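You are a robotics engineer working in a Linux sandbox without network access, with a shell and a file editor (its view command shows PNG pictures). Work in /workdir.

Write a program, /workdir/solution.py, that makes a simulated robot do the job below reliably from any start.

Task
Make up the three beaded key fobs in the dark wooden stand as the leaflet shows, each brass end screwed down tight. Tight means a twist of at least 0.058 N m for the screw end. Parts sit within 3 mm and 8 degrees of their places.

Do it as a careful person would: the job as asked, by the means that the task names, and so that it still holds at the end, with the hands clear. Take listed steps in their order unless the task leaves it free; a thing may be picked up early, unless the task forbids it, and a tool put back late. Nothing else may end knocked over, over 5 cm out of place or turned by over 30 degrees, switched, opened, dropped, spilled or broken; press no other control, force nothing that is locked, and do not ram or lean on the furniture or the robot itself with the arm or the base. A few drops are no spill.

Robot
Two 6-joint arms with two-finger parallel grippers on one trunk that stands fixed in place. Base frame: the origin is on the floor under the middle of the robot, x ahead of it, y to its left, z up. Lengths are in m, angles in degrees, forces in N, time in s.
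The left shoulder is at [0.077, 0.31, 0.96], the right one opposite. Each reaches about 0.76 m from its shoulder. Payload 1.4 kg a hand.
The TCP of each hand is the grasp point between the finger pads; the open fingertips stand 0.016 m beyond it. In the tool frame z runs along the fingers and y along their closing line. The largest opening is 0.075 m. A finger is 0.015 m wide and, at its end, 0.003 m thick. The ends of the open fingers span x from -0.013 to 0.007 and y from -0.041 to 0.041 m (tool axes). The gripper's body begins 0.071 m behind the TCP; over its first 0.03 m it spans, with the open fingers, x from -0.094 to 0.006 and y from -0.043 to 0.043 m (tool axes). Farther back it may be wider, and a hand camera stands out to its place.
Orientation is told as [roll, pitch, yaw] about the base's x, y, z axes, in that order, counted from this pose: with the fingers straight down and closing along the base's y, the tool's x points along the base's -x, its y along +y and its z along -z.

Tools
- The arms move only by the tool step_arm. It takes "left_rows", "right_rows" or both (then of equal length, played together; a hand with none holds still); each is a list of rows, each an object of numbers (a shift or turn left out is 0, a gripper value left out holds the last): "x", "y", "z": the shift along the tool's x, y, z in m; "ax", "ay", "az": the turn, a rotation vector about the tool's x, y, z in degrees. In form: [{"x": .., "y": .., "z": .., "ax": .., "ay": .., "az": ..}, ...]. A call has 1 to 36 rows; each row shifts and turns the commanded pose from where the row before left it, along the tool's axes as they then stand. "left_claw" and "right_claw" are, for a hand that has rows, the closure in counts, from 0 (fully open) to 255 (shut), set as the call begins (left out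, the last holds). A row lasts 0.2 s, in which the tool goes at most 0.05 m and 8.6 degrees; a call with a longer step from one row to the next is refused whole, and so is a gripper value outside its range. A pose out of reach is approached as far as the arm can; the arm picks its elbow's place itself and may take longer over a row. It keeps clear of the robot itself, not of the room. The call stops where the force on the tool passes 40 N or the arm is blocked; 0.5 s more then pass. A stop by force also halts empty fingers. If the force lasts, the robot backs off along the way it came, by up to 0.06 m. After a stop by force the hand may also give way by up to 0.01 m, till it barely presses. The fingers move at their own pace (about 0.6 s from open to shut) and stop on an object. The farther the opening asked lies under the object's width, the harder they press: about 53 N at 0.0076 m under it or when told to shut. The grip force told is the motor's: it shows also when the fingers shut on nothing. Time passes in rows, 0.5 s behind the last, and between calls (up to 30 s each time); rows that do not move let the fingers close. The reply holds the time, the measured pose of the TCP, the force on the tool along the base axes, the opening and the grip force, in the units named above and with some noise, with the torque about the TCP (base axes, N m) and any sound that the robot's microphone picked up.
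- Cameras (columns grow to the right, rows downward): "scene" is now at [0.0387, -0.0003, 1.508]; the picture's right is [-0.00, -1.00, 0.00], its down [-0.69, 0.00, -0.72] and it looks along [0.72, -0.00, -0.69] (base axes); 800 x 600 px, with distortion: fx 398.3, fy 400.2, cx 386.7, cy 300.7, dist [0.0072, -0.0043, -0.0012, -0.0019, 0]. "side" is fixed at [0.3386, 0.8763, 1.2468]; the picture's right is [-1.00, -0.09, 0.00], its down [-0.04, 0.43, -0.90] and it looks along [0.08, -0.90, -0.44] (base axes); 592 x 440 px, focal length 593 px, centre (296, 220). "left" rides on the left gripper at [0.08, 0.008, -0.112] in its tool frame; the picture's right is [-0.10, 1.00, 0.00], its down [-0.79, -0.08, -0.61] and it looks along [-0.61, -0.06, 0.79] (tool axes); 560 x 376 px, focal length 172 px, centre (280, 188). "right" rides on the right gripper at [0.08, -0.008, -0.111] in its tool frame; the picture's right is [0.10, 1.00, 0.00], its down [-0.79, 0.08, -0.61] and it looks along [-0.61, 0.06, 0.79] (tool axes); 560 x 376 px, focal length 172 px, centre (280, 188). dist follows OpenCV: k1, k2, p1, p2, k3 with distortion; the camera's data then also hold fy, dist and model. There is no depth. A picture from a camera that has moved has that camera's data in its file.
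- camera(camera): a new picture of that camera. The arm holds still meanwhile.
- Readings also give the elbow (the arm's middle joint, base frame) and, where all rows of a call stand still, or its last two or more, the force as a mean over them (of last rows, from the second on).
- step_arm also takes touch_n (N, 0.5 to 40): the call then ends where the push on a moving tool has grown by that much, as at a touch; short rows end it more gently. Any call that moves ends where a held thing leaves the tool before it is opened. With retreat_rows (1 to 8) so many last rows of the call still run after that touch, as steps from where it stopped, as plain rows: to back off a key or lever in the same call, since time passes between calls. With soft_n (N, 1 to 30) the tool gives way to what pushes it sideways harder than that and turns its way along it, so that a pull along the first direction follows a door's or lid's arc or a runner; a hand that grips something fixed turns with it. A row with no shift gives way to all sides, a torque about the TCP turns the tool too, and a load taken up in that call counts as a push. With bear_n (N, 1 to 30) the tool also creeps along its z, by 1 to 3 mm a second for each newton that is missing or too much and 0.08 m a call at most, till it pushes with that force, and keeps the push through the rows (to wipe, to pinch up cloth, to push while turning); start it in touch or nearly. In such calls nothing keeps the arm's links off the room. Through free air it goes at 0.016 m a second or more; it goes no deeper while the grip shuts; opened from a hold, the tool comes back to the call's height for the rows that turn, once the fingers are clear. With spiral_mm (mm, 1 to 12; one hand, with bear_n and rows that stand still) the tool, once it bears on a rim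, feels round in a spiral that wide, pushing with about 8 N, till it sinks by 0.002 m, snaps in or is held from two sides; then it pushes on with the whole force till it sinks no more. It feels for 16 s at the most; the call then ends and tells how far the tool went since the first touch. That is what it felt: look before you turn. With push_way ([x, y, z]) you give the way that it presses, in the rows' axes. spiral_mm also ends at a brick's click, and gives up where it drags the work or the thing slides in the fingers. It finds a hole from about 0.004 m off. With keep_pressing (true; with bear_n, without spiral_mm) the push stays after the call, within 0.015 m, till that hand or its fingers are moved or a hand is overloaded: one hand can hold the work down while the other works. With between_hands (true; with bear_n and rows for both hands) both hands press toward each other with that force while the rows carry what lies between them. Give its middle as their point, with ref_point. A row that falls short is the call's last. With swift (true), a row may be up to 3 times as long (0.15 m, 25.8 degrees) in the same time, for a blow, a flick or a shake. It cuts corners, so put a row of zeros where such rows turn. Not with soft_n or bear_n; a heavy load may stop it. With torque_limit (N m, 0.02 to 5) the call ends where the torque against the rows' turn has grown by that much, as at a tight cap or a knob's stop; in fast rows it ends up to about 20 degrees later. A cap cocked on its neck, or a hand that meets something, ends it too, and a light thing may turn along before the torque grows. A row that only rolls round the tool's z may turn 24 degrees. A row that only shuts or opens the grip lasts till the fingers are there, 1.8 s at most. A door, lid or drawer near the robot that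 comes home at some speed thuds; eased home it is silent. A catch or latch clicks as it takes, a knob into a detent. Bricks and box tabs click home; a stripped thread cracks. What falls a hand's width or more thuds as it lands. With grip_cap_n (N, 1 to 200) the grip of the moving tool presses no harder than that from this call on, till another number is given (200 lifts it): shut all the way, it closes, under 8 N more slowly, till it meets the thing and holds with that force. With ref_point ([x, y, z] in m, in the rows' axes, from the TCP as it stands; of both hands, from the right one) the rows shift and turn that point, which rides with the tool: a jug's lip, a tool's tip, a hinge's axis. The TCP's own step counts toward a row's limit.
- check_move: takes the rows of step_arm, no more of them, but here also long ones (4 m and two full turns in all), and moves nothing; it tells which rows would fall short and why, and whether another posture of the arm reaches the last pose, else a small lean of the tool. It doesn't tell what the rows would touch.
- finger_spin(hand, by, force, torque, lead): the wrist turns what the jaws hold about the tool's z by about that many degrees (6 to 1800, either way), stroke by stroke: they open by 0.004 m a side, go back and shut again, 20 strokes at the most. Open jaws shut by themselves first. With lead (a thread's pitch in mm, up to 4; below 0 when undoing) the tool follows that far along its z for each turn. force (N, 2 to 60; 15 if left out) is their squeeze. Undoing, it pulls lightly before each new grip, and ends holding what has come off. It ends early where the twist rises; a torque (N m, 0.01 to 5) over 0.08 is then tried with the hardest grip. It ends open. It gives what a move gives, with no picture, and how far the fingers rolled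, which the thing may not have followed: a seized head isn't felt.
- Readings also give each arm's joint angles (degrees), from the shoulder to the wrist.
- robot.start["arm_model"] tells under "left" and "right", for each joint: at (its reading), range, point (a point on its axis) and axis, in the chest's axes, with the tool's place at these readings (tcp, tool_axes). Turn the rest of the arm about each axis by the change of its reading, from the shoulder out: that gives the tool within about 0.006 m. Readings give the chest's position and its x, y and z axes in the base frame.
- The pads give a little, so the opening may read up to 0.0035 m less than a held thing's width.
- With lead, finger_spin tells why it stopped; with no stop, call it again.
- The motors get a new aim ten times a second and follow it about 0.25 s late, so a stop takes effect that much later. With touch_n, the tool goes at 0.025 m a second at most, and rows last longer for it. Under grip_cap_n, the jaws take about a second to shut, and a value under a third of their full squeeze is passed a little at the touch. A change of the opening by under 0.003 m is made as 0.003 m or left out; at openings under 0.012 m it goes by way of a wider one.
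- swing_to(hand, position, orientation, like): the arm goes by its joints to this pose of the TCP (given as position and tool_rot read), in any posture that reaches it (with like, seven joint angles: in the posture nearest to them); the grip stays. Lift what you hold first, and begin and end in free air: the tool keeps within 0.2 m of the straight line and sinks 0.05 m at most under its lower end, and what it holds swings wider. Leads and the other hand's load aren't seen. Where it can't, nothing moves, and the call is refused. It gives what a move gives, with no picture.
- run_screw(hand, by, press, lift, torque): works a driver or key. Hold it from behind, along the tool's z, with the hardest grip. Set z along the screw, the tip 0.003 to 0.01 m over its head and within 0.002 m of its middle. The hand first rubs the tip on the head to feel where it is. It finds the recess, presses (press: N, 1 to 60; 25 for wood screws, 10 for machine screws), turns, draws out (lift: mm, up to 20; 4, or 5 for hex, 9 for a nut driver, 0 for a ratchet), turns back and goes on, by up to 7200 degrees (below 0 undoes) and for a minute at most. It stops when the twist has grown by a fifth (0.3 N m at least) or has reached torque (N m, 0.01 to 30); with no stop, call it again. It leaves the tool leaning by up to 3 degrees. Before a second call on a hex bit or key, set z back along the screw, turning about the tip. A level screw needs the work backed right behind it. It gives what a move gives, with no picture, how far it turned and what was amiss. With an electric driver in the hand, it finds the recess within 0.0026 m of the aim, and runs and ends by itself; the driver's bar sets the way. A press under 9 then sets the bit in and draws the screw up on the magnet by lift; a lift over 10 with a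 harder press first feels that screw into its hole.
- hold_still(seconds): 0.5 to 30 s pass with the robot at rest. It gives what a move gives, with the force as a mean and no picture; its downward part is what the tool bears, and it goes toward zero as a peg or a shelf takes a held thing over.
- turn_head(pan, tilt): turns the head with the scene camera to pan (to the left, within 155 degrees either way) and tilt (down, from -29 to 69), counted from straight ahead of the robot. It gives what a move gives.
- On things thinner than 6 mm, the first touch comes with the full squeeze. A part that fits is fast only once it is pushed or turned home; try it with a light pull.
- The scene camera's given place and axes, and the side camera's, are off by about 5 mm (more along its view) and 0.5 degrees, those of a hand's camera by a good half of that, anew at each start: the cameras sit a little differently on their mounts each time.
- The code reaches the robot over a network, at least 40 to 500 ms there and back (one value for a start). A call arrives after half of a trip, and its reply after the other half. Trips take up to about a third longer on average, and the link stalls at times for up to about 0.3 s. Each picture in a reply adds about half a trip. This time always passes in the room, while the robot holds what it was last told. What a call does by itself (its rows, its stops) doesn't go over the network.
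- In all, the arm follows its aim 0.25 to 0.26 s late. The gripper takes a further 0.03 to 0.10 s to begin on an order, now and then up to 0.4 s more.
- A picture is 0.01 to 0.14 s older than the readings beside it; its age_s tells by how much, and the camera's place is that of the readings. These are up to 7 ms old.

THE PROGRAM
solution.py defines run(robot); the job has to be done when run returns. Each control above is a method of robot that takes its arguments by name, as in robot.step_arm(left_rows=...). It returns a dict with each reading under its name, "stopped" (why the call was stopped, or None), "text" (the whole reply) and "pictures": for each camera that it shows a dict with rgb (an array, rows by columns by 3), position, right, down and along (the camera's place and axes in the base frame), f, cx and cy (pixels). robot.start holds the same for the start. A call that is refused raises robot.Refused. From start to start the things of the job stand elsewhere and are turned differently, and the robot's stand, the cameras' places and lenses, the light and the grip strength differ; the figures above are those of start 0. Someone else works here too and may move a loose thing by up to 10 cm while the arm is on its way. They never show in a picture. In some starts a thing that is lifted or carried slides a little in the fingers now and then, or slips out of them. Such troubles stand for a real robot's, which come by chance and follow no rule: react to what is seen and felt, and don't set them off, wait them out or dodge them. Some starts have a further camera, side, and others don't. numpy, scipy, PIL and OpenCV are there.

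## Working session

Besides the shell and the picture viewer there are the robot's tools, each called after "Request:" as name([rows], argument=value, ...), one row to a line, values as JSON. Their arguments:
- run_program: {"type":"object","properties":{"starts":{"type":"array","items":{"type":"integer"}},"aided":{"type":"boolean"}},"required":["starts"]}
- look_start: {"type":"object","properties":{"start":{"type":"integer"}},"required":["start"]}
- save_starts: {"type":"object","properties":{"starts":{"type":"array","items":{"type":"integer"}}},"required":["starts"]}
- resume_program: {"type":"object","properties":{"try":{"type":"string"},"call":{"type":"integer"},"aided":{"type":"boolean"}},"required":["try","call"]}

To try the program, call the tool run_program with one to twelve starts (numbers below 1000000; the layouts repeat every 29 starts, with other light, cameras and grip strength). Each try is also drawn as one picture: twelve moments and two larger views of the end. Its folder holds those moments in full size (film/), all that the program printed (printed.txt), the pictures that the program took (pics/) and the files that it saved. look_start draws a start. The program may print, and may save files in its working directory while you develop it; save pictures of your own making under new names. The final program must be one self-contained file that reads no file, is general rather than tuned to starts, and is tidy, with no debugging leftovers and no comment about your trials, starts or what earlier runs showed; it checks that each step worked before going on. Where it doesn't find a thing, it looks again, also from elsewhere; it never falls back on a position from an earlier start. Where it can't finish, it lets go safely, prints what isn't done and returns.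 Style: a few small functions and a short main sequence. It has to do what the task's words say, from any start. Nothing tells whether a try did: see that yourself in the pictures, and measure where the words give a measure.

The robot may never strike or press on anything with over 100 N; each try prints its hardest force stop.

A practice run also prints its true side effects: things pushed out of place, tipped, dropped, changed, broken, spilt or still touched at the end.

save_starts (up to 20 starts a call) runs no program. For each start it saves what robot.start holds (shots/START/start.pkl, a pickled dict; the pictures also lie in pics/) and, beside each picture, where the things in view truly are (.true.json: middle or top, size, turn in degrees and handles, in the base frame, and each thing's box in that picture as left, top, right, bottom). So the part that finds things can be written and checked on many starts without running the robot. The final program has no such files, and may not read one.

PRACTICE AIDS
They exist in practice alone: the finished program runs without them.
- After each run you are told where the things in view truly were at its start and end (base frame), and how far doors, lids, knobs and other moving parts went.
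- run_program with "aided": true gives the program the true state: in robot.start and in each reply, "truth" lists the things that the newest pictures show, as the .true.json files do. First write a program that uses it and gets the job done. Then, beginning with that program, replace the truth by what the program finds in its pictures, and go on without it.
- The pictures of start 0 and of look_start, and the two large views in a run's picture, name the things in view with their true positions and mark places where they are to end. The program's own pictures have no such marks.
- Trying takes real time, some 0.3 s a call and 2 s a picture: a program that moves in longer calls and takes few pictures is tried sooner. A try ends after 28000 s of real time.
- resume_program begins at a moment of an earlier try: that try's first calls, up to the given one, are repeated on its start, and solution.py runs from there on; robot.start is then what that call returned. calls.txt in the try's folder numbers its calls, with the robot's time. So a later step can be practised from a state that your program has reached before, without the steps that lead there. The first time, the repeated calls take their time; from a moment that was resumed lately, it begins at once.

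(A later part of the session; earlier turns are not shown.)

Request:
run_program(starts=[29,32,33,34,36,38,40,41,43,44,45,60], aided=true)

```text
start 29: the program ran to its end; ended at 2526 s after 1467 calls; force stops 0; side effects: none; picture: runs/024_start29/film.png
truly, at the start (base frame, m): bead bar middle [0.472, 0.06, 0.789], turned -85.0 degrees; bead bar middle [0.476, 0.01, 0.789], turned -85.0 degrees; bead bar middle [0.481, -0.04, 0.789], turned -85.0 degrees; black disc bead middle [0.558, 0.319, 0.749], turned 65.0 degrees; orange barrel bead middle [0.449, -0.261, 0.751], turned 111.0 degrees; white disc bead middle [0.514, -0.285, 0.749], turned 111.0 degrees; orange barrel bead middle [0.469, -0.307, 0.751], turned 111.0 degrees; black disc bead middle [0.513, 0.336, 0.749], turned 65.0 degrees; blue barrel bead middle [0.494, -0.246, 0.751], turned 111.0 degrees; white barrel bead middle [0.536, 0.272, 0.751], turned 65.0 degrees; red barrel bead middle [0.494, 0.294, 0.751], turned 65.0 degrees; blue barrel bead middle [0.586, -0.204, 0.751], turned 111.0 degrees; green barrel bead middle [0.445, 0.312, 0.751], turned 65.0 degrees; yellow barrel bead middle [0.601, -0.254, 0.751], turned 111.0 degrees; brown barrel bead middle [0.605, 0.299, 0.751], turned 65.0 degrees; green barrel bead middle [0.537, -0.225, 0.751], turned 111.0 degrees
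truly, at the end (base frame, m): bead bar middle [0.6, 0.085, 0.793], turned -94.0 degrees; bead bar middle [0.6, -0.065, 0.793], turned -93.0 degrees; bead bar middle [0.6, 0.01, 0.793], turned -93.0 degrees; black disc bead middle [0.6, 0.084, 0.776], turned 29.0 degrees; orange barrel bead middle [0.6, 0.085, 0.788], turned 135.0 degrees; white disc bead middle [0.6, 0.085, 0.801], turned 106.0 degrees; orange barrel bead middle [0.6, 0.084, 0.813], turned 141.0 degrees; black disc bead middle [0.601, 0.085, 0.826], turned 62.0 degrees; blue barrel bead middle [0.6, 0.01, 0.823], turned 134.0 degrees; white barrel bead middle [0.599, 0.011, 0.793], turned 31.0 degrees; red barrel bead middle [0.6, 0.01, 0.808], turned 31.0 degrees; blue barrel bead middle [0.601, 0.01, 0.778], turned 125.0 degrees; green barrel bead middle [0.6, -0.065, 0.823], turned 25.0 degrees; yellow barrel bead middle [0.6, -0.065, 0.793], turned 124.0 degrees; brown barrel bead middle [0.6, -0.066, 0.808], turned 13.0 degrees; green barrel bead middle [0.601, -0.065, 0.778], turned 124.0 degrees

start 32: the program ran to its end; ended at 1975 s after 1220 calls; force stops 0; side effects: none; picture: runs/024_start32/film.png
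truly, at the start (base frame, m): bead bar middle [0.502, 0.095, 0.789], turned -93.0 degrees; bead bar middle [0.5, 0.045, 0.789], turned -93.0 degrees; bead bar middle [0.498, -0.005, 0.789], turned -93.0 degrees; black disc bead middle [0.552, 0.315, 0.749], turned 78.0 degrees; orange barrel bead middle [0.441, -0.23, 0.751], turned 73.0 degrees; white disc bead middle [0.478, -0.289, 0.749], turned 73.0 degrees; orange barrel bead middle [0.429, -0.278, 0.751], turned 73.0 degrees; black disc bead middle [0.505, 0.322, 0.749], turned 78.0 degrees; blue barrel bead middle [0.486, -0.246, 0.751], turned 73.0 degrees; white barrel bead middle [0.541, 0.265, 0.751], turned 78.0 degrees; red barrel bead middle [0.496, 0.276, 0.751], turned 78.0 degrees; blue barrel bead middle [0.584, -0.269, 0.751], turned 73.0 degrees; green barrel bead middle [0.444, 0.283, 0.751], turned 78.0 degrees; yellow barrel bead middle [0.565, -0.318, 0.751], turned 73.0 degrees; brown barrel bead middle [0.603, 0.307, 0.751], turned 78.0 degrees; green barrel bead middle [0.533, -0.255, 0.751], turned 73.0 degrees
truly, at the end (base frame, m): bead bar middle [0.6, 0.085, 0.793], turned -94.0 degrees; bead bar middle [0.6, 0.01, 0.793], turned -93.0 degrees; bead bar middle [0.6, -0.065, 0.793], turned -94.0 degrees; black disc bead middle [0.6, 0.086, 0.776], turned 49.0 degrees; orange barrel bead middle [0.6, 0.085, 0.788], turned 94.0 degrees; white disc bead middle [0.6, 0.085, 0.801], turned 94.0 degrees; orange barrel bead middle [0.6, 0.085, 0.813], turned 128.0 degrees; black disc bead middle [0.6, 0.085, 0.826], turned 62.0 degrees; blue barrel bead middle [0.6, 0.009, 0.823], turned 95.0 degrees; white barrel bead middle [0.6, 0.01, 0.793], turned 51.0 degrees; red barrel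 bead middle [0.6, 0.01, 0.808], turned 39.0 degrees; blue barrel bead middle [0.601, 0.009, 0.778], turned 106.0 degrees; green barrel bead middle [0.6, -0.065, 0.823], turned -55.0 degrees; yellow barrel bead middle [0.6, -0.065, 0.793], turned 92.0 degrees; brown barrel bead middle [0.6, -0.065, 0.808], turned 10.0 degrees; green barrel bead middle [0.601, -0.065, 0.778], turned 84.0 degrees

start 33: the program ran to its end; ended at 2010 s after 1197 calls; force stops 0; side effects: none; picture: runs/024_start33/film.png
truly, at the start (base frame, m): bead bar middle [0.508, 0.083, 0.789], turned -89.0 degrees; bead bar middle [0.51, 0.033, 0.789], turned -89.0 degrees; bead bar middle [0.511, -0.017, 0.789], turned -89.0 degrees; black disc bead middle [0.574, 0.238, 0.749], turned 85.0 degrees; orange barrel bead middle [0.443, -0.336, 0.751], turned 117.0 degrees; white disc bead middle [0.511, -0.352, 0.749], turned 117.0 degrees; orange barrel bead middle [0.468, -0.379, 0.751], turned 117.0 degrees; black disc bead middle [0.527, 0.239, 0.749], turned 85.0 degrees; blue barrel bead middle [0.487, -0.316, 0.751], turned 117.0 degrees; white barrel bead middle [0.569, 0.187, 0.751], turned 85.0 degrees; red barrel bead middle [0.522, 0.193, 0.751], turned 85.0 degrees; blue barrel bead middle [0.573, -0.264, 0.751], turned 117.0 degrees; green barrel bead middle [0.471, 0.194, 0.751], turned 85.0 degrees; yellow barrel bead middle [0.593, -0.312, 0.751], turned 117.0 degrees; brown barrel bead middle [0.625, 0.235, 0.751], turned 85.0 degrees; green barrel bead middle [0.527, -0.29, 0.751], turned 117.0 degrees
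truly, at the end (base frame, m): bead bar middle [0.6, 0.035, 0.793], turned -94.0 degrees; bead bar middle [0.6, -0.115, 0.793], turned -94.0 degrees; bead bar middle [0.6, -0.04, 0.793], turned -93.0 degrees; black disc bead middle [0.6, 0.035, 0.776], turned 56.0 degrees; orange barrel bead middle [0.6, 0.035, 0.788], turned 142.0 degrees; white disc bead middle [0.6, 0.035, 0.801], turned 162.0 degrees; orange barrel bead middle [0.6, 0.035, 0.813], turned 142.0 degrees; black disc bead middle [0.601, 0.035, 0.826], turned 62.0 degrees; blue barrel bead middle [0.6, -0.04, 0.823], turned 140.0 degrees; white barrel bead middle [0.6, -0.04, 0.793], turned 60.0 degrees; red barrel bead middle [0.6, -0.04, 0.808], turned 49.0 degrees; blue barrel bead middle [0.601, -0.04, 0.778], turned 130.0 degrees; green barrel bead middle [0.601, -0.115, 0.823], turned 45.0 degrees; yellow barrel bead middle [0.6, -0.115, 0.793], turned 126.0 degrees; brown barrel bead middle [0.6, -0.115, 0.808], turned 17.0 degrees; green barrel bead middle [0.6, -0.115, 0.778], turned 128.0 degrees

start 34: the program ran to its end; ended at 2138 s after 1175 calls; force stops 0; side effects: none; picture: runs/024_start34/film.png
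truly, at the start (base frame, m): bead bar middle [0.434, 0.002, 0.789], turned -95.0 degrees; bead bar middle [0.429, -0.048, 0.789], turned -95.0 degrees; bead bar middle [0.425, -0.098, 0.789], turned -95.0 degrees; black disc bead middle [0.542, 0.327, 0.749], turned 113.0 degrees; orange barrel bead middle [0.389, -0.279, 0.751], turned 111.0 degrees; white disc bead middle [0.454, -0.303, 0.749], turned 111.0 degrees; orange barrel bead middle [0.409, -0.325, 0.751], turned 111.0 degrees; black disc bead middle [0.499, 0.304, 0.749], turned 113.0 degrees; blue barrel bead middle [0.434, -0.265, 0.751], turned 111.0 degrees; white barrel bead middle [0.562, 0.279, 0.751], turned 113.0 degrees; red barrel bead middle [0.518, 0.262, 0.751], turned 113.0 degrees; blue barrel bead middle [0.525, -0.222, 0.751], turned 111.0 degrees; green barrel bead middle [0.472, 0.238, 0.751], turned 113.0 degrees; yellow barrel bead middle [0.54, -0.272, 0.751], turned 111.0 degrees; brown barrel bead middle [0.588, 0.349, 0.751], turned 113.0 degrees; green barrel bead middle [0.476, -0.243, 0.751], turned 111.0 degrees
truly, at the end (base frame, m): bead bar middle [0.55, 0.085, 0.793], turned -94.0 degrees; bead bar middle [0.55, 0.01, 0.793], turned -94.0 degrees; bead bar middle [0.55, -0.065, 0.793], turned -94.0 degrees; black disc bead middle [0.55, 0.086, 0.826], turned 75.0 degrees; orange barrel bead middle [0.55, 0.086, 0.788], turned 140.0 degrees; white disc bead middle [0.55, 0.085, 0.801], turned 164.0 degrees; orange barrel bead middle [0.55, 0.085, 0.813], turned 145.0 degrees; black disc bead middle [0.551, 0.085, 0.776], turned 82.0 degrees; blue barrel bead middle [0.551, 0.01, 0.823], turned 123.0 degrees; white barrel bead middle [0.55, 0.009, 0.793], turned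 77.0 degrees; red barrel bead middle [0.55, 0.009, 0.808], turned 82.0 degrees; blue barrel bead middle [0.55, 0.009, 0.778], turned 130.0 degrees; green barrel bead middle [0.55, -0.064, 0.823], turned 80.0 degrees; yellow barrel bead middle [0.55, -0.065, 0.793], turned 128.0 degrees; brown barrel bead middle [0.55, -0.065, 0.808], turned 106.0 degrees; green barrel bead middle [0.55, -0.065, 0.778], turned 123.0 degrees
bead 3 of fob 3: no barrel is where it was seen

start 36: the program ran to its end; ended at 2075 s after 1171 calls; force stops 0; side effects: none; picture: runs/024_start36/film.png
truly, at the start (base frame, m): bead bar middle [0.443, -0.064, 0.789], turned -91.0 degrees; bead bar middle [0.442, -0.114, 0.789], turned -91.0 degrees; bead bar middle [0.441, -0.164, 0.789], turned -91.0 degrees; black disc bead middle [0.48, 0.113, 0.749], turned 98.0 degrees; orange barrel bead middle [0.376, -0.373, 0.751], turned 89.0 degrees; white disc bead middle [0.427, -0.42, 0.749], turned 89.0 degrees; orange barrel bead middle [0.376, -0.423, 0.751], turned 89.0 degrees; black disc bead middle [0.433, 0.103, 0.749], turned 98.0 degrees; blue barrel bead middle [0.423, -0.377, 0.751], turned 89.0 degrees; white barrel bead middle [0.487, 0.062, 0.751], turned 98.0 degrees; red barrel bead middle [0.44, 0.057, 0.751], turned 98.0 degrees; blue barrel bead middle [0.524, -0.373, 0.751], turned 89.0 degrees; green barrel bead middle [0.39, 0.046, 0.751], turned 98.0 degrees; yellow barrel bead middle [0.519, -0.425, 0.751], turned 89.0 degrees; brown barrel bead middle [0.53, 0.122, 0.751], turned 98.0 degrees; green barrel bead middle [0.471, -0.373, 0.751], turned 89.0 degrees
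truly, at the end (base frame, m): bead bar middle [0.55, -0.215, 0.793], turned -94.0 degrees; bead bar middle [0.55, -0.065, 0.793], turned -94.0 degrees; bead bar middle [0.55, -0.14, 0.793], turned -94.0 degrees; black disc bead middle [0.551, -0.065, 0.776], turned 76.0 degrees; orange barrel bead middle [0.551, -0.065, 0.788], turned 121.0 degrees; white disc bead middle [0.551, -0.065, 0.801], turned 139.0 degrees; orange barrel bead middle [0.551, -0.065, 0.813], turned 132.0 degrees; black disc bead middle [0.551, -0.065, 0.826], turned 70.0 degrees; blue barrel bead middle [0.549, -0.139, 0.823], turned 113.0 degrees; white barrel bead middle [0.55, -0.14, 0.793], turned 69.0 degrees; red barrel bead middle [0.55, -0.14, 0.808], turned 92.0 degrees; blue barrel bead middle [0.55, -0.14, 0.778], turned 115.0 degrees; green barrel bead middle [0.55, -0.215, 0.823], turned 62.0 degrees; yellow barrel bead middle [0.55, -0.215, 0.793], turned 110.0 degrees; brown barrel bead middle [0.55, -0.215, 0.808], turned 64.0 degrees; green barrel bead middle [0.55, -0.215, 0.778], turned 106.0 degrees
bead 3 of fob 2: no barrel is where it was seen

start 38: the program ran to its end; ended at 1866 s after 1240 calls; force stops 0; side effects: none; picture: runs/024_start38/film.png
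truly, at the start (base frame, m): bead bar middle [0.393, -0.116, 0.789], turned -87.0 degrees; bead bar middle [0.395, -0.166, 0.789], turned -87.0 degrees; bead bar middle [0.397, -0.215, 0.789], turned -87.0 degrees; black disc bead middle [0.502, 0.192, 0.749], turned 83.0 degrees; orange barrel bead middle [0.421, -0.315, 0.751], turned 84.0 degrees; white disc bead middle [0.467, -0.366, 0.749], turned 84.0 degrees; orange barrel bead middle [0.417, -0.365, 0.751], turned 84.0 degrees; black disc bead middle [0.454, 0.194, 0.749], turned 83.0 degrees; blue barrel bead middle [0.467, -0.323, 0.751], turned 84.0 degrees; white barrel bead middle [0.496, 0.141, 0.751], turned 83.0 degrees; red barrel bead middle [0.449, 0.148, 0.751], turned 83.0 degrees; blue barrel bead middle [0.568, -0.328, 0.751], turned 84.0 degrees; green barrel bead middle [0.397, 0.15, 0.751], turned 83.0 degrees; yellow barrel bead middle [0.558, -0.379, 0.751], turned 84.0 degrees; brown barrel bead middle [0.553, 0.189, 0.751], turned 83.0 degrees; green barrel bead middle [0.515, -0.323, 0.751], turned 84.0 degrees
truly, at the end (base frame, m): bead bar middle [0.55, -0.015, 0.793], turned -93.0 degrees; bead bar middle [0.55, -0.09, 0.793], turned -94.0 degrees; bead bar middle [0.55, -0.165, 0.793], turned -94.0 degrees; black disc bead middle [0.55, -0.014, 0.776], turned 57.0 degrees; orange barrel bead middle [0.55, -0.015, 0.813], turned 111.0 degrees; white disc bead middle [0.55, -0.014, 0.801], turned 106.0 degrees; orange barrel bead middle [0.55, -0.014, 0.788], turned 126.0 degrees; black disc bead middle [0.55, -0.014, 0.826], turned 69.0 degrees; blue barrel bead middle [0.549, -0.09, 0.823], turned 108.0 degrees; white barrel bead middle [0.549, -0.09, 0.793], turned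 52.0 degrees; red barrel bead middle [0.549, -0.09, 0.808], turned 51.0 degrees; blue barrel bead middle [0.55, -0.09, 0.778], turned 107.0 degrees; green barrel bead middle [0.55, -0.164, 0.778], turned 42.0 degrees; yellow barrel bead middle [0.55, -0.165, 0.793], turned 107.0 degrees; brown barrel bead middle [0.55, -0.165, 0.808], turned 23.0 degrees; green barrel bead middle [0.55, -0.165, 0.823], turned 95.0 degrees
bead 2 of fob 2: no barrel is where it was seen

start 40: the program ran to its end; ended at 2229 s after 1557 calls; force stops 0; side effects: none; picture: runs/024_start40/film.png
truly, at the start (base frame, m): bead bar middle [0.547, 0.116, 0.789], turned -81.0 degrees; bead bar middle [0.554, 0.066, 0.789], turned -81.0 degrees; bead bar middle [0.562, 0.017, 0.789], turned -81.0 degrees; black disc bead middle [0.573, 0.289, 0.749], turned 97.0 degrees; orange barrel bead middle [0.493, -0.303, 0.751], turned 122.0 degrees; white disc bead middle [0.561, -0.314, 0.749], turned 122.0 degrees; orange barrel bead middle [0.521, -0.345, 0.751], turned 122.0 degrees; black disc bead middle [0.527, 0.28, 0.749], turned 97.0 degrees; blue barrel bead middle [0.534, -0.28, 0.751], turned 122.0 degrees; white barrel bead middle [0.58, 0.238, 0.751], turned 97.0 degrees; red barrel bead middle [0.533, 0.234, 0.751], turned 97.0 degrees; blue barrel bead middle [0.616, -0.221, 0.751], turned 122.0 degrees; green barrel bead middle [0.482, 0.223, 0.751], turned 97.0 degrees; yellow barrel bead middle [0.641, -0.267, 0.751], turned 122.0 degrees; brown barrel bead middle [0.624, 0.298, 0.751], turned 97.0 degrees; green barrel bead middle [0.572, -0.251, 0.751], turned 122.0 degrees
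truly, at the end (base frame, m): bead bar middle [0.65, 0.085, 0.793], turned -94.0 degrees; bead bar middle [0.65, -0.065, 0.793], turned -94.0 degrees; bead bar middle [0.65, 0.01, 0.793], turned -93.0 degrees; black disc bead middle [0.65, 0.084, 0.776], turned 69.0 degrees; orange barrel bead middle [0.65, 0.084, 0.788], turned 167.0 degrees; white disc bead middle [0.65, 0.085, 0.801], turned 166.0 degrees; orange barrel bead middle [0.65, 0.084, 0.813], turned 164.0 degrees; black disc bead middle [0.651, 0.085, 0.826], turned 101.0 degrees; blue barrel bead middle [0.65, 0.009, 0.823], turned 139.0 degrees; white barrel bead middle [0.651, 0.01, 0.793], turned 70.0 degrees; red barrel bead middle [0.651, 0.009, 0.808], turned 51.0 degrees; blue barrel bead middle [0.651, 0.009, 0.778], turned 138.0 degrees; green barrel bead middle [0.65, -0.065, 0.823], turned 45.0 degrees; yellow barrel bead middle [0.65, -0.065, 0.793], turned 135.0 degrees; brown barrel bead middle [0.65, -0.065, 0.808], turned 45.0 degrees; green barrel bead middle [0.65, -0.065, 0.778], turned 135.0 degrees
bead 3 of fob 3: that is no brown barrel bead

start 41: the program ran to its end; ended at 1826 s after 1184 calls; force stops 0; side effects: none; picture: runs/024_start41/film.png
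truly, at the start (base frame, m): bead bar middle [0.404, -0.122, 0.789], turned -115.0 degrees; bead bar middle [0.382, -0.167, 0.789], turned -115.0 degrees; bead bar middle [0.361, -0.212, 0.789], turned -115.0 degrees; black disc bead middle [0.42, 0.232, 0.749], turned 111.0 degrees; orange barrel bead middle [0.352, -0.337, 0.751], turned 82.0 degrees; white disc bead middle [0.398, -0.389, 0.749], turned 82.0 degrees; orange barrel bead middle [0.347, -0.387, 0.751], turned 82.0 degrees; black disc bead middle [0.377, 0.211, 0.749], turned 111.0 degrees; blue barrel bead middle [0.399, -0.346, 0.751], turned 82.0 degrees; white barrel bead middle [0.439, 0.184, 0.751], turned 111.0 degrees; red barrel bead middle [0.394, 0.168, 0.751], turned 111.0 degrees; blue barrel bead middle [0.5, -0.354, 0.751], turned 82.0 degrees; green barrel bead middle [0.348, 0.146, 0.751], turned 111.0 degrees; yellow barrel bead middle [0.488, -0.405, 0.751], turned 82.0 degrees; brown barrel bead middle [0.467, 0.253, 0.751], turned 111.0 degrees; green barrel bead middle [0.447, -0.348, 0.751], turned 82.0 degrees
truly, at the end (base frame, m): bead bar middle [0.5, -0.165, 0.793], turned -91.0 degrees; bead bar middle [0.5, -0.09, 0.793], turned -94.0 degrees; bead bar middle [0.5, -0.015, 0.793], turned -94.0 degrees; black disc bead middle [0.499, -0.016, 0.776], turned 81.0 degrees; orange barrel bead middle [0.5, -0.016, 0.813], turned 114.0 degrees; white disc bead middle [0.5, -0.015, 0.801], turned 132.0 degrees; orange barrel bead middle [0.5, -0.016, 0.788], turned 125.0 degrees; black disc bead middle [0.5, -0.015, 0.826], turned 90.0 degrees; blue barrel bead middle [0.5, -0.091, 0.823], turned 106.0 degrees; white barrel bead middle [0.5, -0.091, 0.793], turned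 82.0 degrees; red barrel bead middle [0.5, -0.091, 0.808], turned 76.0 degrees; blue barrel bead middle [0.5, -0.091, 0.778], turned 106.0 degrees; green barrel bead middle [0.5, -0.165, 0.778], turned 76.0 degrees; yellow barrel bead middle [0.5, -0.165, 0.793], turned 110.0 degrees; brown barrel bead middle [0.5, -0.165, 0.808], turned 66.0 degrees; green barrel bead middle [0.5, -0.165, 0.823], turned 102.0 degrees

start 43: the program ran to its end; ended at 2423 s after 1435 calls; force stops 0; side effects: none; picture: runs/024_start43/film.png
truly, at the start (base frame, m): bead bar middle [0.486, 0.004, 0.789], turned -90.0 degrees; bead bar middle [0.486, -0.046, 0.789], turned -90.0 degrees; bead bar middle [0.486, -0.096, 0.789], turned -90.0 degrees; black disc bead middle [0.636, 0.29, 0.749], turned 83.0 degrees; orange barrel bead middle [0.47, -0.214, 0.751], turned 69.0 degrees; white disc bead middle [0.503, -0.276, 0.749], turned 69.0 degrees; orange barrel bead middle [0.454, -0.262, 0.751], turned 69.0 degrees; black disc bead middle [0.589, 0.292, 0.749], turned 83.0 degrees; blue barrel bead middle [0.514, -0.234, 0.751], turned 69.0 degrees; white barrel bead middle [0.63, 0.239, 0.751], turned 83.0 degrees; red barrel bead middle [0.583, 0.246, 0.751], turned 83.0 degrees; blue barrel bead middle [0.61, -0.264, 0.751], turned 69.0 degrees; green barrel bead middle [0.532, 0.248, 0.751], turned 83.0 degrees; yellow barrel bead middle [0.587, -0.311, 0.751], turned 69.0 degrees; brown barrel bead middle [0.687, 0.286, 0.751], turned 83.0 degrees; green barrel bead middle [0.56, -0.246, 0.751], turned 69.0 degrees
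truly, at the end (base frame, m): bead bar middle [0.6, 0.085, 0.793], turned -94.0 degrees; bead bar middle [0.6, 0.01, 0.793], turned -94.0 degrees; bead bar middle [0.6, -0.065, 0.793], turned -93.0 degrees; black disc bead middle [0.6, 0.085, 0.776], turned 49.0 degrees; orange barrel bead middle [0.6, 0.085, 0.813], turned 92.0 degrees; white disc bead middle [0.6, 0.085, 0.801], turned 103.0 degrees; orange barrel bead middle [0.6, 0.086, 0.788], turned 105.0 degrees; black disc bead middle [0.601, 0.085, 0.826], turned -59.0 degrees; blue barrel bead middle [0.6, 0.009, 0.823], turned -75.0 degrees; white barrel bead middle [0.6, 0.009, 0.793], turned 36.0 degrees; red barrel bead middle [0.6, 0.009, 0.808], turned 36.0 degrees; blue barrel bead middle [0.6, 0.009, 0.778], turned 77.0 degrees; green barrel bead middle [0.601, -0.065, 0.823], turned -62.0 degrees; yellow barrel bead middle [0.6, -0.064, 0.793], turned 67.0 degrees; brown barrel bead middle [0.6, -0.064, 0.808], turned -13.0 degrees; green barrel bead middle [0.6, -0.065, 0.778], turned 67.0 degrees

start 44: the program ran to its end; ended at 1845 s after 1164 calls; force stops 0; side effects: none; picture: runs/024_start44/film.png
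truly, at the start (base frame, m): bead bar middle [0.416, -0.016, 0.789], turned -125.0 degrees; bead bar middle [0.387, -0.057, 0.789], turned -125.0 degrees; bead bar middle [0.358, -0.097, 0.789], turned -125.0 degrees; black disc bead middle [0.461, 0.273, 0.749], turned 111.0 degrees; orange barrel bead middle [0.341, -0.316, 0.751], turned 99.0 degrees; white disc bead middle [0.399, -0.354, 0.749], turned 99.0 degrees; orange barrel bead middle [0.35, -0.366, 0.751], turned 99.0 degrees; black disc bead middle [0.417, 0.253, 0.749], turned 111.0 degrees; blue barrel bead middle [0.388, -0.312, 0.751], turned 99.0 degrees; white barrel bead middle [0.479, 0.225, 0.751], turned 111.0 degrees; red barrel bead middle [0.434, 0.21, 0.751], turned 111.0 degrees; blue barrel bead middle [0.487, -0.291, 0.751], turned 99.0 degrees; green barrel bead middle [0.387, 0.187, 0.751], turned 111.0 degrees; yellow barrel bead middle [0.49, -0.342, 0.751], turned 99.0 degrees; brown barrel bead middle [0.507, 0.294, 0.751], turned 111.0 degrees; green barrel bead middle [0.434, -0.3, 0.751], turned 99.0 degrees
truly, at the end (base frame, m): bead bar middle [0.5, -0.115, 0.793], turned -94.0 degrees; bead bar middle [0.5, -0.04, 0.793], turned -94.0 degrees; bead bar middle [0.5, 0.035, 0.793], turned -94.0 degrees; black disc bead middle [0.5, 0.035, 0.776], turned 81.0 degrees; orange barrel bead middle [0.5, 0.036, 0.788], turned 134.0 degrees; white disc bead middle [0.5, 0.035, 0.801], turned 152.0 degrees; orange barrel bead middle [0.5, 0.035, 0.813], turned 140.0 degrees; black disc bead middle [0.5, 0.035, 0.826], turned 80.0 degrees; blue barrel bead middle [0.5, -0.04, 0.823], turned 133.0 degrees; white barrel bead middle [0.5, -0.04, 0.793], turned 85.0 degrees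; red barrel bead middle [0.5, -0.04, 0.808], turned 88.0 degrees; blue barrel bead middle [0.5, -0.04, 0.778], turned 126.0 degrees; green barrel bead middle [0.501, -0.115, 0.823], turned 77.0 degrees; yellow barrel bead middle [0.5, -0.115, 0.793], turned 127.0 degrees; brown barrel bead middle [0.5, -0.115, 0.808], turned 68.0 degrees; green barrel bead middle [0.501, -0.115, 0.778], turned 120.0 degrees

start 45: the program ran to its end; ended at 1848 s after 1147 calls; force stops 0; side effects: none; picture: runs/024_start45/film.png
truly, at the start (base frame, m): bead bar middle [0.46, -0.103, 0.789], turned -111.0 degrees; bead bar middle [0.442, -0.149, 0.789], turned -111.0 degrees; bead bar middle [0.424, -0.196, 0.789], turned -111.0 degrees; black disc bead middle [0.498, 0.215, 0.749], turned 74.0 degrees; orange barrel bead middle [0.421, -0.319, 0.751], turned 94.0 degrees; white disc bead middle [0.476, -0.361, 0.749], turned 94.0 degrees; orange barrel bead middle [0.426, -0.369, 0.751], turned 94.0 degrees; black disc bead middle [0.451, 0.225, 0.749], turned 74.0 degrees; blue barrel bead middle [0.468, -0.318, 0.751], turned 94.0 degrees; white barrel bead middle [0.484, 0.166, 0.751], turned 74.0 degrees; red barrel bead middle [0.439, 0.18, 0.751], turned 74.0 degrees; blue barrel bead middle [0.569, -0.305, 0.751], turned 94.0 degrees; green barrel bead middle [0.388, 0.19, 0.751], turned 74.0 degrees; yellow barrel bead middle [0.568, -0.357, 0.751], turned 94.0 degrees; brown barrel bead middle [0.548, 0.204, 0.751], turned 74.0 degrees; green barrel bead middle [0.516, -0.31, 0.751], turned 94.0 degrees
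truly, at the end (base frame, m): bead bar middle [0.55, -0.165, 0.793], turned -94.0 degrees; bead bar middle [0.55, -0.09, 0.793], turned -94.0 degrees; bead bar middle [0.55, -0.015, 0.793], turned -94.0 degrees; black disc bead middle [0.55, -0.016, 0.776], turned 53.0 degrees; orange barrel bead middle [0.55, -0.015, 0.788], turned 127.0 degrees; white disc bead middle [0.55, -0.015, 0.801], turned 146.0 degrees; orange barrel bead middle [0.55, -0.015, 0.813], turned 134.0 degrees; black disc bead middle [0.55, -0.015, 0.826], turned 55.0 degrees; blue barrel bead middle [0.55, -0.09, 0.823], turned 116.0 degrees; white barrel bead middle [0.55, -0.091, 0.793], turned 58.0 degrees; red barrel bead middle [0.55, -0.091, 0.808], turned 41.0 degrees; blue barrel bead middle [0.55, -0.09, 0.778], turned 115.0 degrees; green barrel bead middle [0.551, -0.166, 0.823], turned 33.0 degrees; yellow barrel bead middle [0.55, -0.166, 0.793], turned 109.0 degrees; brown barrel bead middle [0.551, -0.166, 0.808], turned 9.0 degrees; green barrel bead middle [0.55, -0.165, 0.778], turned 107.0 degrees

start 60: the program ran to its end; ended at 1971 s after 1240 calls; force stops 0; side effects: none; picture: runs/024_start60/film.png
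truly, at the start (base frame, m): bead bar middle [0.455, 0.033, 0.789], turned -89.0 degrees; bead bar middle [0.456, -0.017, 0.789], turned -89.0 degrees; bead bar middle [0.458, -0.067, 0.789], turned -89.0 degrees; black disc bead middle [0.568, 0.224, 0.749], turned 77.0 degrees; orange barrel bead middle [0.465, -0.265, 0.751], turned 77.0 degrees; white disc bead middle [0.505, -0.322, 0.749], turned 77.0 degrees; orange barrel bead middle [0.455, -0.314, 0.751], turned 77.0 degrees; black disc bead middle [0.521, 0.231, 0.749], turned 77.0 degrees; blue barrel bead middle [0.51, -0.278, 0.751], turned 77.0 degrees; white barrel bead middle [0.556, 0.174, 0.751], turned 77.0 degrees; red barrel bead middle [0.511, 0.186, 0.751], turned 77.0 degrees; blue barrel bead middle [0.61, -0.296, 0.751], turned 77.0 degrees; green barrel bead middle [0.459, 0.194, 0.751], turned 77.0 degrees; yellow barrel bead middle [0.594, -0.345, 0.751], turned 77.0 degrees; brown barrel bead middle [0.618, 0.215, 0.751], turned 77.0 degrees; green barrel bead middle [0.558, -0.285, 0.751], turned 77.0 degrees
truly, at the end (base frame, m): bead bar middle [0.6, -0.165, 0.793], turned -94.0 degrees; bead bar middle [0.6, -0.09, 0.793], turned -93.0 degrees; bead bar middle [0.6, -0.015, 0.793], turned -94.0 degrees; black disc bead middle [0.6, -0.015, 0.776], turned 56.0 degrees; orange barrel bead middle [0.6, -0.015, 0.813], turned 92.0 degrees; white disc bead middle [0.6, -0.015, 0.801], turned 92.0 degrees; orange barrel bead middle [0.599, -0.016, 0.788], turned 103.0 degrees; black disc bead middle [0.6, -0.015, 0.826], turned 55.0 degrees; blue barrel bead middle [0.6, -0.09, 0.823], turned 1.0 degrees; white barrel bead middle [0.6, -0.09, 0.793], turned 26.0 degrees;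 red barrel bead middle [0.599, -0.09, 0.808], turned -6.0 degrees; blue barrel bead middle [0.6, -0.09, 0.778], turned 87.0 degrees; green barrel bead middle [0.6, -0.164, 0.823], turned 37.0 degrees; yellow barrel bead middle [0.6, -0.165, 0.793], turned 89.0 degrees; brown barrel bead middle [0.6, -0.164, 0.808], turned 18.0 degrees; green barrel bead middle [0.599, -0.165, 0.778], turned 85.0 degrees
bead 2 of fob 2: that is no white barrel bead
```

```bash
cd /workdir && for d in runs/024_*; do echo "== $d: $(grep -E '^total' $d/notes.txt | tr '\n' ' ') blocked:$(grep -c 'blocked at' $d/notes.txt) seton:$(grep -c '^set on' $d/notes.txt) nofit:$(grep -c NOFIT $d/notes.txt) depth:$(grep -c '^depth' $d/notes.txt)"; grep -B1 '^total' $d/notes.txt | grep stroke | sed 's/.*gap/   gap/' | tr '\n' ' '; echo; done; for s in 40 60; do grep -B5 -A7 TROUBLE runs/024_start$s/notes.txt | cut -c1-200; done
```

```text
== runs/024_start29: total 2189.6924 [] total 2212.4161 [] total 2181.9507 []  blocked:1 seton:3 nofit:1 depth:9
   gap 0.015 by 28.7725 [-0.02, 0.01, 0.17]     gap 0.015 by 29.0759 [0.04, -0.05, 0.23]     gap 0.015 by 29.2175 [0.04, -0.07, 0.21]  
== runs/024_start32: total 2184.3786 [] total 2212.3285 [] total 2316.4703 []  blocked:0 seton:3 nofit:3 depth:4
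   gap 0.015 by 29.1328 [-0.04, -0.01, 0.19]     gap 0.0152 by 29.2206 [0.07, 0.0, 0.25]     gap 0.0152 by 28.7993 [0.11, -0.05, 0.12]  
== runs/024_start33: total 2212.3148 [] total 2200.0726 [] total 2191.5626 []  blocked:0 seton:3 nofit:1 depth:4
   gap 0.0151 by 29.3195 [-0.03, 0.07, 0.19]     gap 0.0151 by 29.4628 [0.01, -0.05, 0.19]     gap 0.0148 by 29.0871 [0.04, -0.04, 0.17]  
== runs/024_start34: total 2212.7422 [] total 2218.5398 [] total 2201.602 []  blocked:0 seton:3 nofit:0 depth:3
   gap 0.015 by 29.195 [-0.01, -0.02, 0.23]     gap 0.015 by 28.857 [0.06, -0.02, 0.16]     gap 0.015 by 29.0735 [0.02, -0.01, 0.17]  
== runs/024_start36: total 2206.6294 [] total 2178.2977 [] total 2166.2938 []  blocked:0 seton:3 nofit:1 depth:4
   gap 0.0148 by 29.1581 [-0.02, 0.1, 0.23]     gap 0.0151 by 28.7609 [0.02, -0.05, 0.25]     gap 0.0148 by 29.1121 [0.01, 0.1, 0.26]  
== runs/024_start38: total 2218.3208 [] total 2198.7419 [] total 2196.1443 []  blocked:0 seton:3 nofit:0 depth:5
   gap 0.0146 by 29.2695 [-0.02, 0.0, 0.14]     gap 0.0148 by 29.2022 [0.06, -0.05, 0.15]     gap 0.0151 by 29.348 [-0.01, -0.06, 0.16]  
== runs/024_start40: total 2199.8406 [] total 2250.0343 [] total 2187.4982 []  blocked:4 seton:3 nofit:5 depth:5
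   gap 0.015 by 29.287 [-0.05, -0.03, 0.16]     gap 0.015 by 29.1504 [-0.04, 0.0, 0.18]     gap 0.015 by 29.1668 [-0.04, 0.12, 0.2]  
== runs/024_start41: total 2218.8274 [] total 2204.3727 [] total 2162.1101 []  blocked:0 seton:3 nofit:2 depth:5
   gap 0.015 by 29.2015 [0.06, -0.03, 0.16]     gap 0.015 by 29.2193 [-0.02, -0.07, 0.19]     gap 0.015 by 28.5694 [0.03, 0.01, 0.2]  
== runs/024_start43: total 2189.5798 [np.float64(1.0)] total 2456.6049 [] total 2401.4981 []  blocked:0 seton:3 nofit:0 depth:6
   gap 0.0149 by 29.2724 [0.0, 0.01, 0.16]     gap 0.0149 by 29.1945 [-0.07, -0.04, 0.13]     gap 0.0149 by 29.1702 [0.0, -0.08, 0.23]  
== runs/024_start44: total 2218.5251 [] total 2210.7286 [] total 2181.52 []  blocked:0 seton:3 nofit:0 depth:4
   gap 0.0149 by 29.2743 [-0.03, -0.05, 0.18]     gap 0.0149 by 28.8655 [0.06, -0.01, 0.22]     gap 0.0149 by 29.2773 [0.06, 0.01, 0.16]  
== runs/024_start45: total 2217.1589 [] total 2187.895 [] total 2173.5471 []  blocked:0 seton:3 nofit:0 depth:3
   gap 0.015 by 28.907 [-0.01, -0.05, 0.18]     gap 0.015 by 29.3199 [0.02, 0.0, 0.13]     gap 0.015 by 28.5819 [-0.06, 0.08, 0.17]  
== runs/024_start60: total 2216.6356 [] total 2188.122 [] total 2296.6241 []  blocked:0 seton:3 nofit:1 depth:3
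   gap 0.0149 by 29.0169 [0.03, -0.07, 0.18]     gap 0.0149 by 29.328 [-0.02, 0.0, 0.22]     gap 0.0149 by 29.5072 [0.0, -0.03, 0.09]  
survey #757 holder (array([536.3 ,  71.18]), 9.5) brown yellow green black blue brown purple
plan right cost 0.9 [441.5 118.  741.5] headings 48 24 tilt 43 hold 0.0035 
  sight #761 barrel score 0.80 [ 3.4 -0.8  0. ] truth orange [-0.8 -0.7  1.1] tilt 0
  sight #763 barrel score 0.82 [ 3.5 -0.9  0. ] truth orange [-0.7 -0.8  1.1] tilt 0
colour brown barrel [ 1.11 -0.49  0.3 ] orange 0.7915167
TROUBLE bead 3 of fob 3 that is no brown barrel bead
===== bead 3 of fob 3 t 752.7 754.0
call 767 offset [-3.3  7.9  0. ] 42
survey #769 holder (array([536.32,  71.05]), 9.5) brown yellow green black blue brown purple
plan left cost 0.0 [621.5 310.  744.5] headings -0 -30 tilt 31 hold 0.0035 ('via', array([447. ,  59. , 741.5]))
  sight #773 barrel score 0.81 [-1.3 -4.2  0. ] truth brown [-0.5 -0.1  0.1] tilt 0
  sight #776 barrel score 0.85 [-1.  -4.2  0. ] truth brown [-0.2 -0.1  0.1] tilt 0
colour brown barrel [ 0.34 -0.32  0.21] brown 0.7694129
survey #391 holder (array([453.45, -25.25]), 1.3) white green orange yellow white blue red black yellow purple brown
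plan right cost 0.8 [ 515.  -330.5  744.5] headings 6 18 tilt 34 hold 0.0035 
  sight #395 barrel score 0.47 [-4.2  1.6  0. ] truth white [-1.6  1.3  0.1] tilt 0
  sight #400 barrel score 0.39 [-4.1  1.9  0. ] truth white [-1.5  1.6  0.1] tilt 0
colour white barrel [ 0.03 -0.    1.12] white 1.3278575
TROUBLE bead 2 of fob 2 that is no white barrel bead
===== bead 2 of fob 2 t 416.8 418.0
call 404 offset [ 7.4 -8.2  0. ] 31
survey #406 holder (array([453.45, -25.25]), 1.4) white green orange yellow white red blue black yellow purple brown
plan right cost 0.1 [410.  101.5 741.5] headings 48 18 tilt 34 hold 0.0035 
  sight #409 barrel score 0.74 [-1.3 -0.5  0. ] truth white [ 0.3 -0.8  1.1] tilt 0
  sight #412 barrel score 0.72 [-1.4 -0.3  0. ] truth white [ 0.2 -0.6  1.1] tilt 0
colour white barrel [0.02 0.01 1.29] white 0.8376311
```

View /workdir/runs/024_start40/film.png

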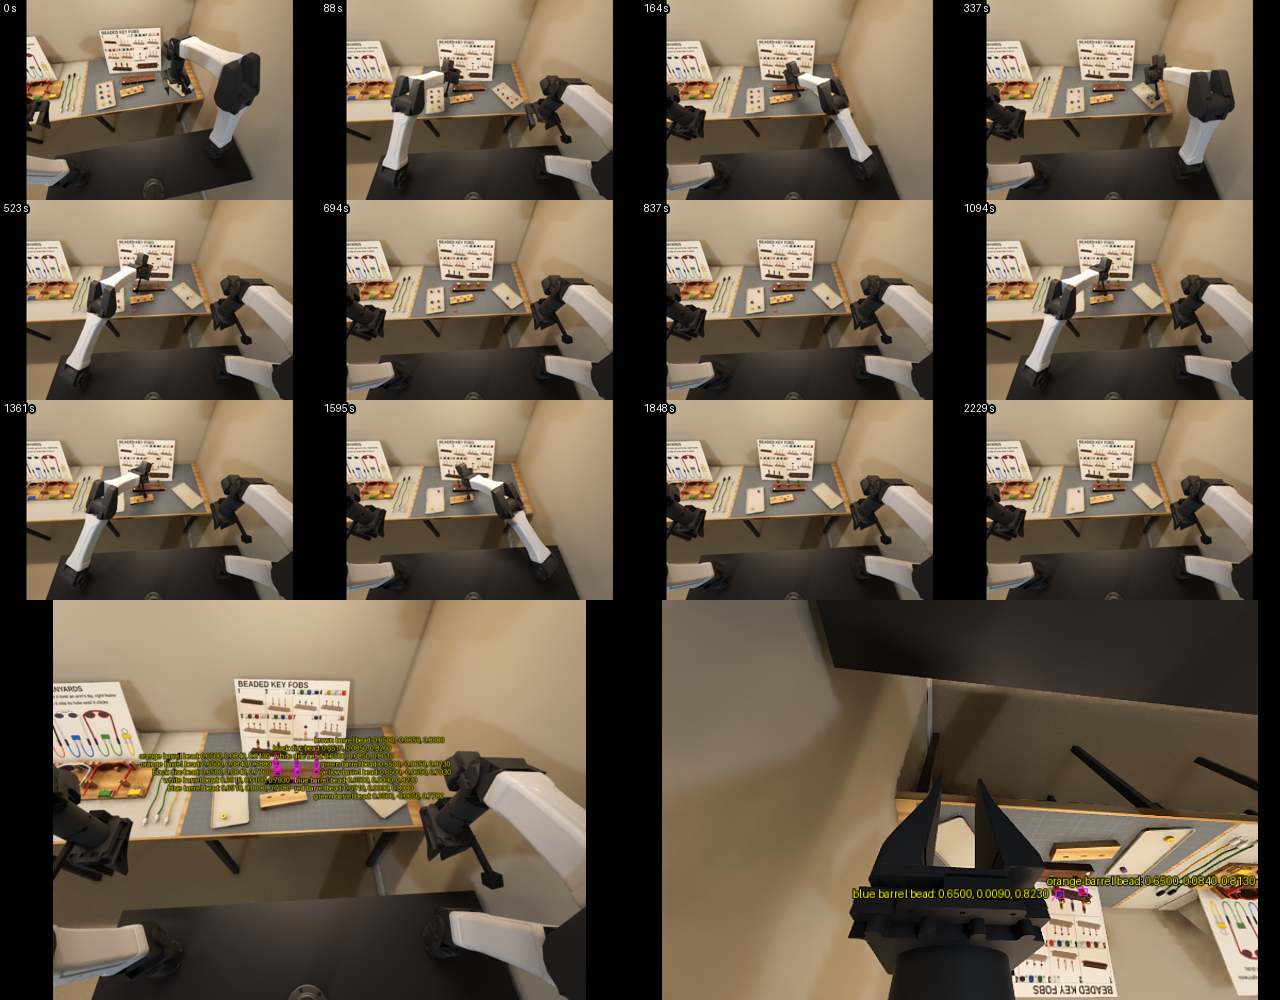

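```bash
cd /workdir && cat dev/e11.py | head -45; sed -n 1,14p dev/show.py; grep -B8 -A12 TROUBLE runs/023_start17/notes.txt | cut -c1-220 | head -50
```

```text
import time
def tilt_for(a, p):
    d = np.hypot(p[0] - 0.06, p[1] - 0.3 * a.side)
    return float(np.clip(28 + (d - 0.55) * 200, 28, 46))
def hover(a, p, heights, tag, name=''):
    rot = aim(a.bearing(p), tilt_for(a, p))
    if a.joints_for(p + [0, 0, 0.13], rot) is None: note('skip', tag); return
    a.move(np.r_[a.p[:2], max(a.p[2], 0.885)], still=0)
    a.swing(np.r_[p[:2], 0.89], rot, claw=125)
    for h in heights:
        a.move(np.r_[p[:2], h], rot); see(a, tag)
def run(robot):
    t0 = time.time()
    L, R = Arm(robot, 'left'), Arm(robot, 'right'); origin = np.zeros(2)
    for a in (L, R): a.origin = origin; park(a)
    robot.turn_head(pan=-3, tilt=56)
    reply = robot.camera(camera='scene'); scene = View(reply['pictures']['scene']); truth = reply['truth']
    pickle.dump(reply, open('scene.pkl', 'wb'))
    stand, score = find_stand([scene], (0.58, -0.05), (0.15, 0.2)); note('stand', stand, score)
    for a in (R, L):
        views = []
        for i, (x, y, z, h, t) in enumerate([(.44, .14, .92, 0, 18), (.45, .12, .9, 15, 25), (.48, .16, .91, -20, 35), (stand[0] - .03, .08, .91, 0, 45), (.44, .0, .9, -20, 20), (stand[0] - .05, -.05, .9, 15, 42), (.48, .24, .88, 15, 25), (.42, .1, .88, -10, 10)]):
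            p = np.array([x, y * a.side, z]); a.swing(p, aim(a.bearing(p) + h * a.side, t)); TAG[0] = 'cal'; views.append(a.look(seek=i < 4))
        seen, score = find_stand(views[1:], stand, (0.06, 0.06)); shift = stand - seen; note('seen', seen, score, shift)
        if a is R: origin += shift
        else: shift = np.round(shift / MAT_PITCH) * MAT_PITCH; note('left over', stand - seen - shift)
        a.sights = [(q, play, rot, at + np.r_[shift, 0], w) for q, play, rot, at, w in a.sights]; a.errors[3:5] += shift; a.refit(3); a.drift = None; a.read(a.reply)
        note(a.name, 'errors', a.errors.round(4))
        beads = sorted([t for t in truth if 'bar' not in t['name'].split() and t['centre'][1] * a.side > (0.0 if a is L else 0.1)], key=lambda t: t['centre'][0])
        for b in (beads[1], beads[-2]):
            hover(a, np.array(b['centre']), (0.83, 0.79), 'bead')
        bars = sorted([t for t in truth if t['name'] == 'bead bar'], key=lambda t: t['centre'][1] * a.side)
        p = np.array(bars[-1]['centre']); hover(a, p, (0.89, 0.865), 'bar')
        a.move(a.p + [0, 0, 0.03], still=0)
        hover(a, np.r_[stand[0], stand[1] + 0.075 * a.side, 0.77], (0.89, 0.865), 'slot')
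        a.move(a.p + [0, 0, 0.03], still=0)
        park(a)
    pickle.dump(origin, open('origin.pkl', 'wb'))
    print('real', time.time() - t0)
import sys,pickle,cv2,numpy as np
def load(path):
    out=[]
    with open(path,'rb') as f:
        while True:
            try: out.append(pickle.load(f))
            except EOFError: return out
def sheet(ims,cols,path='v/a.png'):
    ims=list(ims)
    while len(ims)%cols: ims.append(np.zeros_like(ims[0]))
    cv2.imwrite(path,np.vstack([np.hstack(ims[i:i+cols]) for i in range(0,len(ims),cols)])[...,::-1])
def crop(l,w=70,h=55,k=4,c=None,label=''):
    c=(280,165) if c is None else c
    im=cv2.getRectSubPix(l['view']['rgb'],(2*w,2*h),(float(round(c[0]))+.5,float(round(c[1]))+.5))[::-1,::-1]
release [-0.23  0.07  2.29] 0.0156
===== bead 5 of fob 1 t 925.8 986.2
call 738 offset [ 7.65 -3.    0.  ] 40
survey #742 holder (array([444.61, -63.17]), 11.9) yellow black purple
plan left cost 0.0 [453.5 281.5 744.5] headings -0 -24 tilt 31 hold 0.0025 
  sight #746 disc score 0.88 [ 3.3 -0.9  0. ] truth black [0.1 0.6 0.1] tilt 0
  sight #749 disc score 0.88 [ 3.5 -1.   0. ] truth black [0.3 0.5 0.1] tilt 0
colour black disc [ 0.06 -0.04  0.05] white 0.855397
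TROUBLE bead 5 of fob 1 that is no black disc bead
===== bead 5 of fob 1 t 1005.9 1014.0
call 753 offset [ 7.65 -3.    0.  ] 40
survey #755 holder (array([444.56, -63.35]), 12.0) yellow black purple
plan left cost 0.0 [453.5 281.5 744.5] headings -0 -24 tilt 31 hold 0.0025 
  sight #759 disc score 0.88 [ 3.4 -1.   0. ] truth black [0.2 0.5 0.1] tilt 0
  sight #762 disc score 0.88 [ 3.3 -0.9  0. ] truth black [0.1 0.6 0.1] tilt 0
colour black disc [ 0.06 -0.04 -0.05] black 0.86732835
   trace (-1.7 -0.4 6.5|1 0 1) (-0.4 -0.2 4.4|1 0 1) (0.1 0.1 2.3|1 0 0) (-0.8 -0.1 -1.0|2 0 1)
held [ 5.35  0.   17.01] aside 0.1729 gap 0.0195
  in hand #775 disc score 0.72 [0.  1.3 0.2] truth black [-0.9 -0.6  1. ] tilt 0
  in hand #778 disc score 0.77 [0.  0.3 0.3] truth black [-0.4  0.8  0.3] tilt 0
   trace (-0.3 -0.8 12.5|0 1 -1) (-0.4 -0.6 9.2|0 1 -0) (0.1 -0.7 7.0|0 2 -1) (0.5 -0.2 5.4|-0 2 -1) (-0.2 0.0 0.8|0 2 1)
--
survey #948 holder (array([444.59, -63.17]), 11.9) yellow purple
plan left cost 1.2 [425.12 -38.65 761.5 ] headings -42 -30 tilt 31 hold 0.005 
  sight #952 end score 0.76 [0.4 0.6 0. ] 
  sight #955 end score 0.73 [0.7 0.7 0. ] 
   trace (0.4 1.8 7.7|-1 -1 -0) (1.6 0.5 5.7|-2 -0 -1) (0.2 0.1 3.2|-2 -0 -1) (-1.0 1.2 -1.9|-1 -2 2)
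held [ 5.67  0.   18.9 ] aside 0.1961 gap 0.0153
first stroke 14.5 -65.5 31.0
STOPPED stopped in row 7 (left hand): the held thing left the tool; the commanded pose is now the measured one
TROUBLE brass end 2 the arm was stopped
===== brass end 2 t 1485.8 1493.5
call 968 offset [ 7.65 -3.    0.  ] 40
survey #970 holder (array([444.51, -63.18]), 11.9) yellow purple
plan left cost 1.3 [435.34 -87.59 761.5 ] headings -48 -30 tilt 31 hold 0.005 
  sight #974 end score 0.71 [-0.3  0.8  0. ] 
  sight #977 end score 0.71 [-0.1  0.8  0. ] 
   trace (-0.2 0.6 7.6|-0 -0 1) (-0.6 0.1 5.1|0 -0 1) (0.3 0.4 2.1|-0 -1 2) (-0.7 0.3 -1.4|1 -1 3)
held [ 6.53 -0.   18.23] aside -0.5481 gap 0.0153
first stroke 14.5 -65.5 31.0
  in hand #990 end score 0.78 [ 0.  -0.   0.1] 
  in hand #993 end score 0.80 [ 0.  -0.   0.2] 
  in hand #998 end score 0.73 [0.  0.  0.1] 
```

```bash
cd /workdir && python3 - <<'E'
import glob,re
for d in sorted(glob.glob('runs/02[234]_*')):
    out=[]
    for l in open(d+'/notes.txt'):
        m=re.match(r'\s+in hand #(\d+) (\w+) score ([\d.]+) \[([^\]]*)\](?: truth (\w+) \[([^\]]*)\] tilt (\d+))?',l)
        if m:
            v=[float(x) for x in m[4].split()]; tilt=int(m[7] or 0); t=[float(x) for x in m[6].split()] if m[6] else [0,0,0]
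            if m[2]!='bar' and (abs(v[1])>2.2 or abs(v[2])>2 or tilt>4 or float(m[3])<0.55): out.append('#%s %s %s %s t%s %d'%(m[1],m[2],m[3],v[1:],t,tilt))
            if m[2]=='bar' and (tilt>4 or abs(t[2])>2): out.append('#%s %s %s %s t%s %d'%(m[1],m[2],m[3],v[1:],t,tilt))
    if out: print(d[5:],len(out),'; '.join(out[:3]))
E
grep -h STOPPED runs/02[234]_*/notes.txt | sed 's/row [0-9]*//; s/[0-9.]*//g' | sort | uniq -c
```

```text
023_start15 3 #1195 end 0.69 [0.5, -6.1] t[0, 0, 0] 0; #1285 end 0.67 [2.6, -0.9] t[0, 0, 0] 0; #1327 end 0.67 [-1.9, 3.1] t[0, 0, 0] 0
023_start35 1 #726 disc 0.72 [0.7, -2.6] t[-0.4, 0.2, 3.5] 2
023_start39 1 #402 barrel 0.71 [-0.1, -2.4] t[-0.4, -0.6, 2.3] 1
024_start29 4 #190 bar 0.71 [-0.6, -1.1] t[13.6, 1.8, 0.5] 8; #193 bar 0.73 [0.2, -5.8] t[13.9, 2.1, 0.8] 8; #260 bar 0.73 [-0.1, -1.2] t[13.3, 1.9, 0.4] 8
024_start32 2 #464 disc 0.51 [-0.7, -0.6] t[-0.3, 0.4, -0.8] 1; #467 disc 0.48 [-0.7, -0.7] t[-0.3, 0.7, -1.8] 1
024_start36 2 #482 disc 0.50 [0.3, 0.9] t[-0.2, -0.3, -0.8] 1; #484 disc 0.52 [0.0, 0.8] t[0.1, -0.8, -0.4] 1
024_start41 2 #84 bar 0.60 [-1.1, 1.2] t[-0.0, 0.4, -3.5] 1; #87 bar 0.67 [-0.4, 1.2] t[0.5, -0.3, -3.4] 1
      4 STOPPED stopped in  (left hand): the held thing left the tool; the commanded pose is now the measured one
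     73 STOPPED stopped in  (left hand): the torque grew by the amount asked; the commanded pose is now the measured one
      1 STOPPED stopped in  (right hand): the held thing left the tool; the commanded pose is now the measured one
    128 STOPPED stopped in  (right hand): the torque grew by the amount asked; the commanded pose is now the measured one
```

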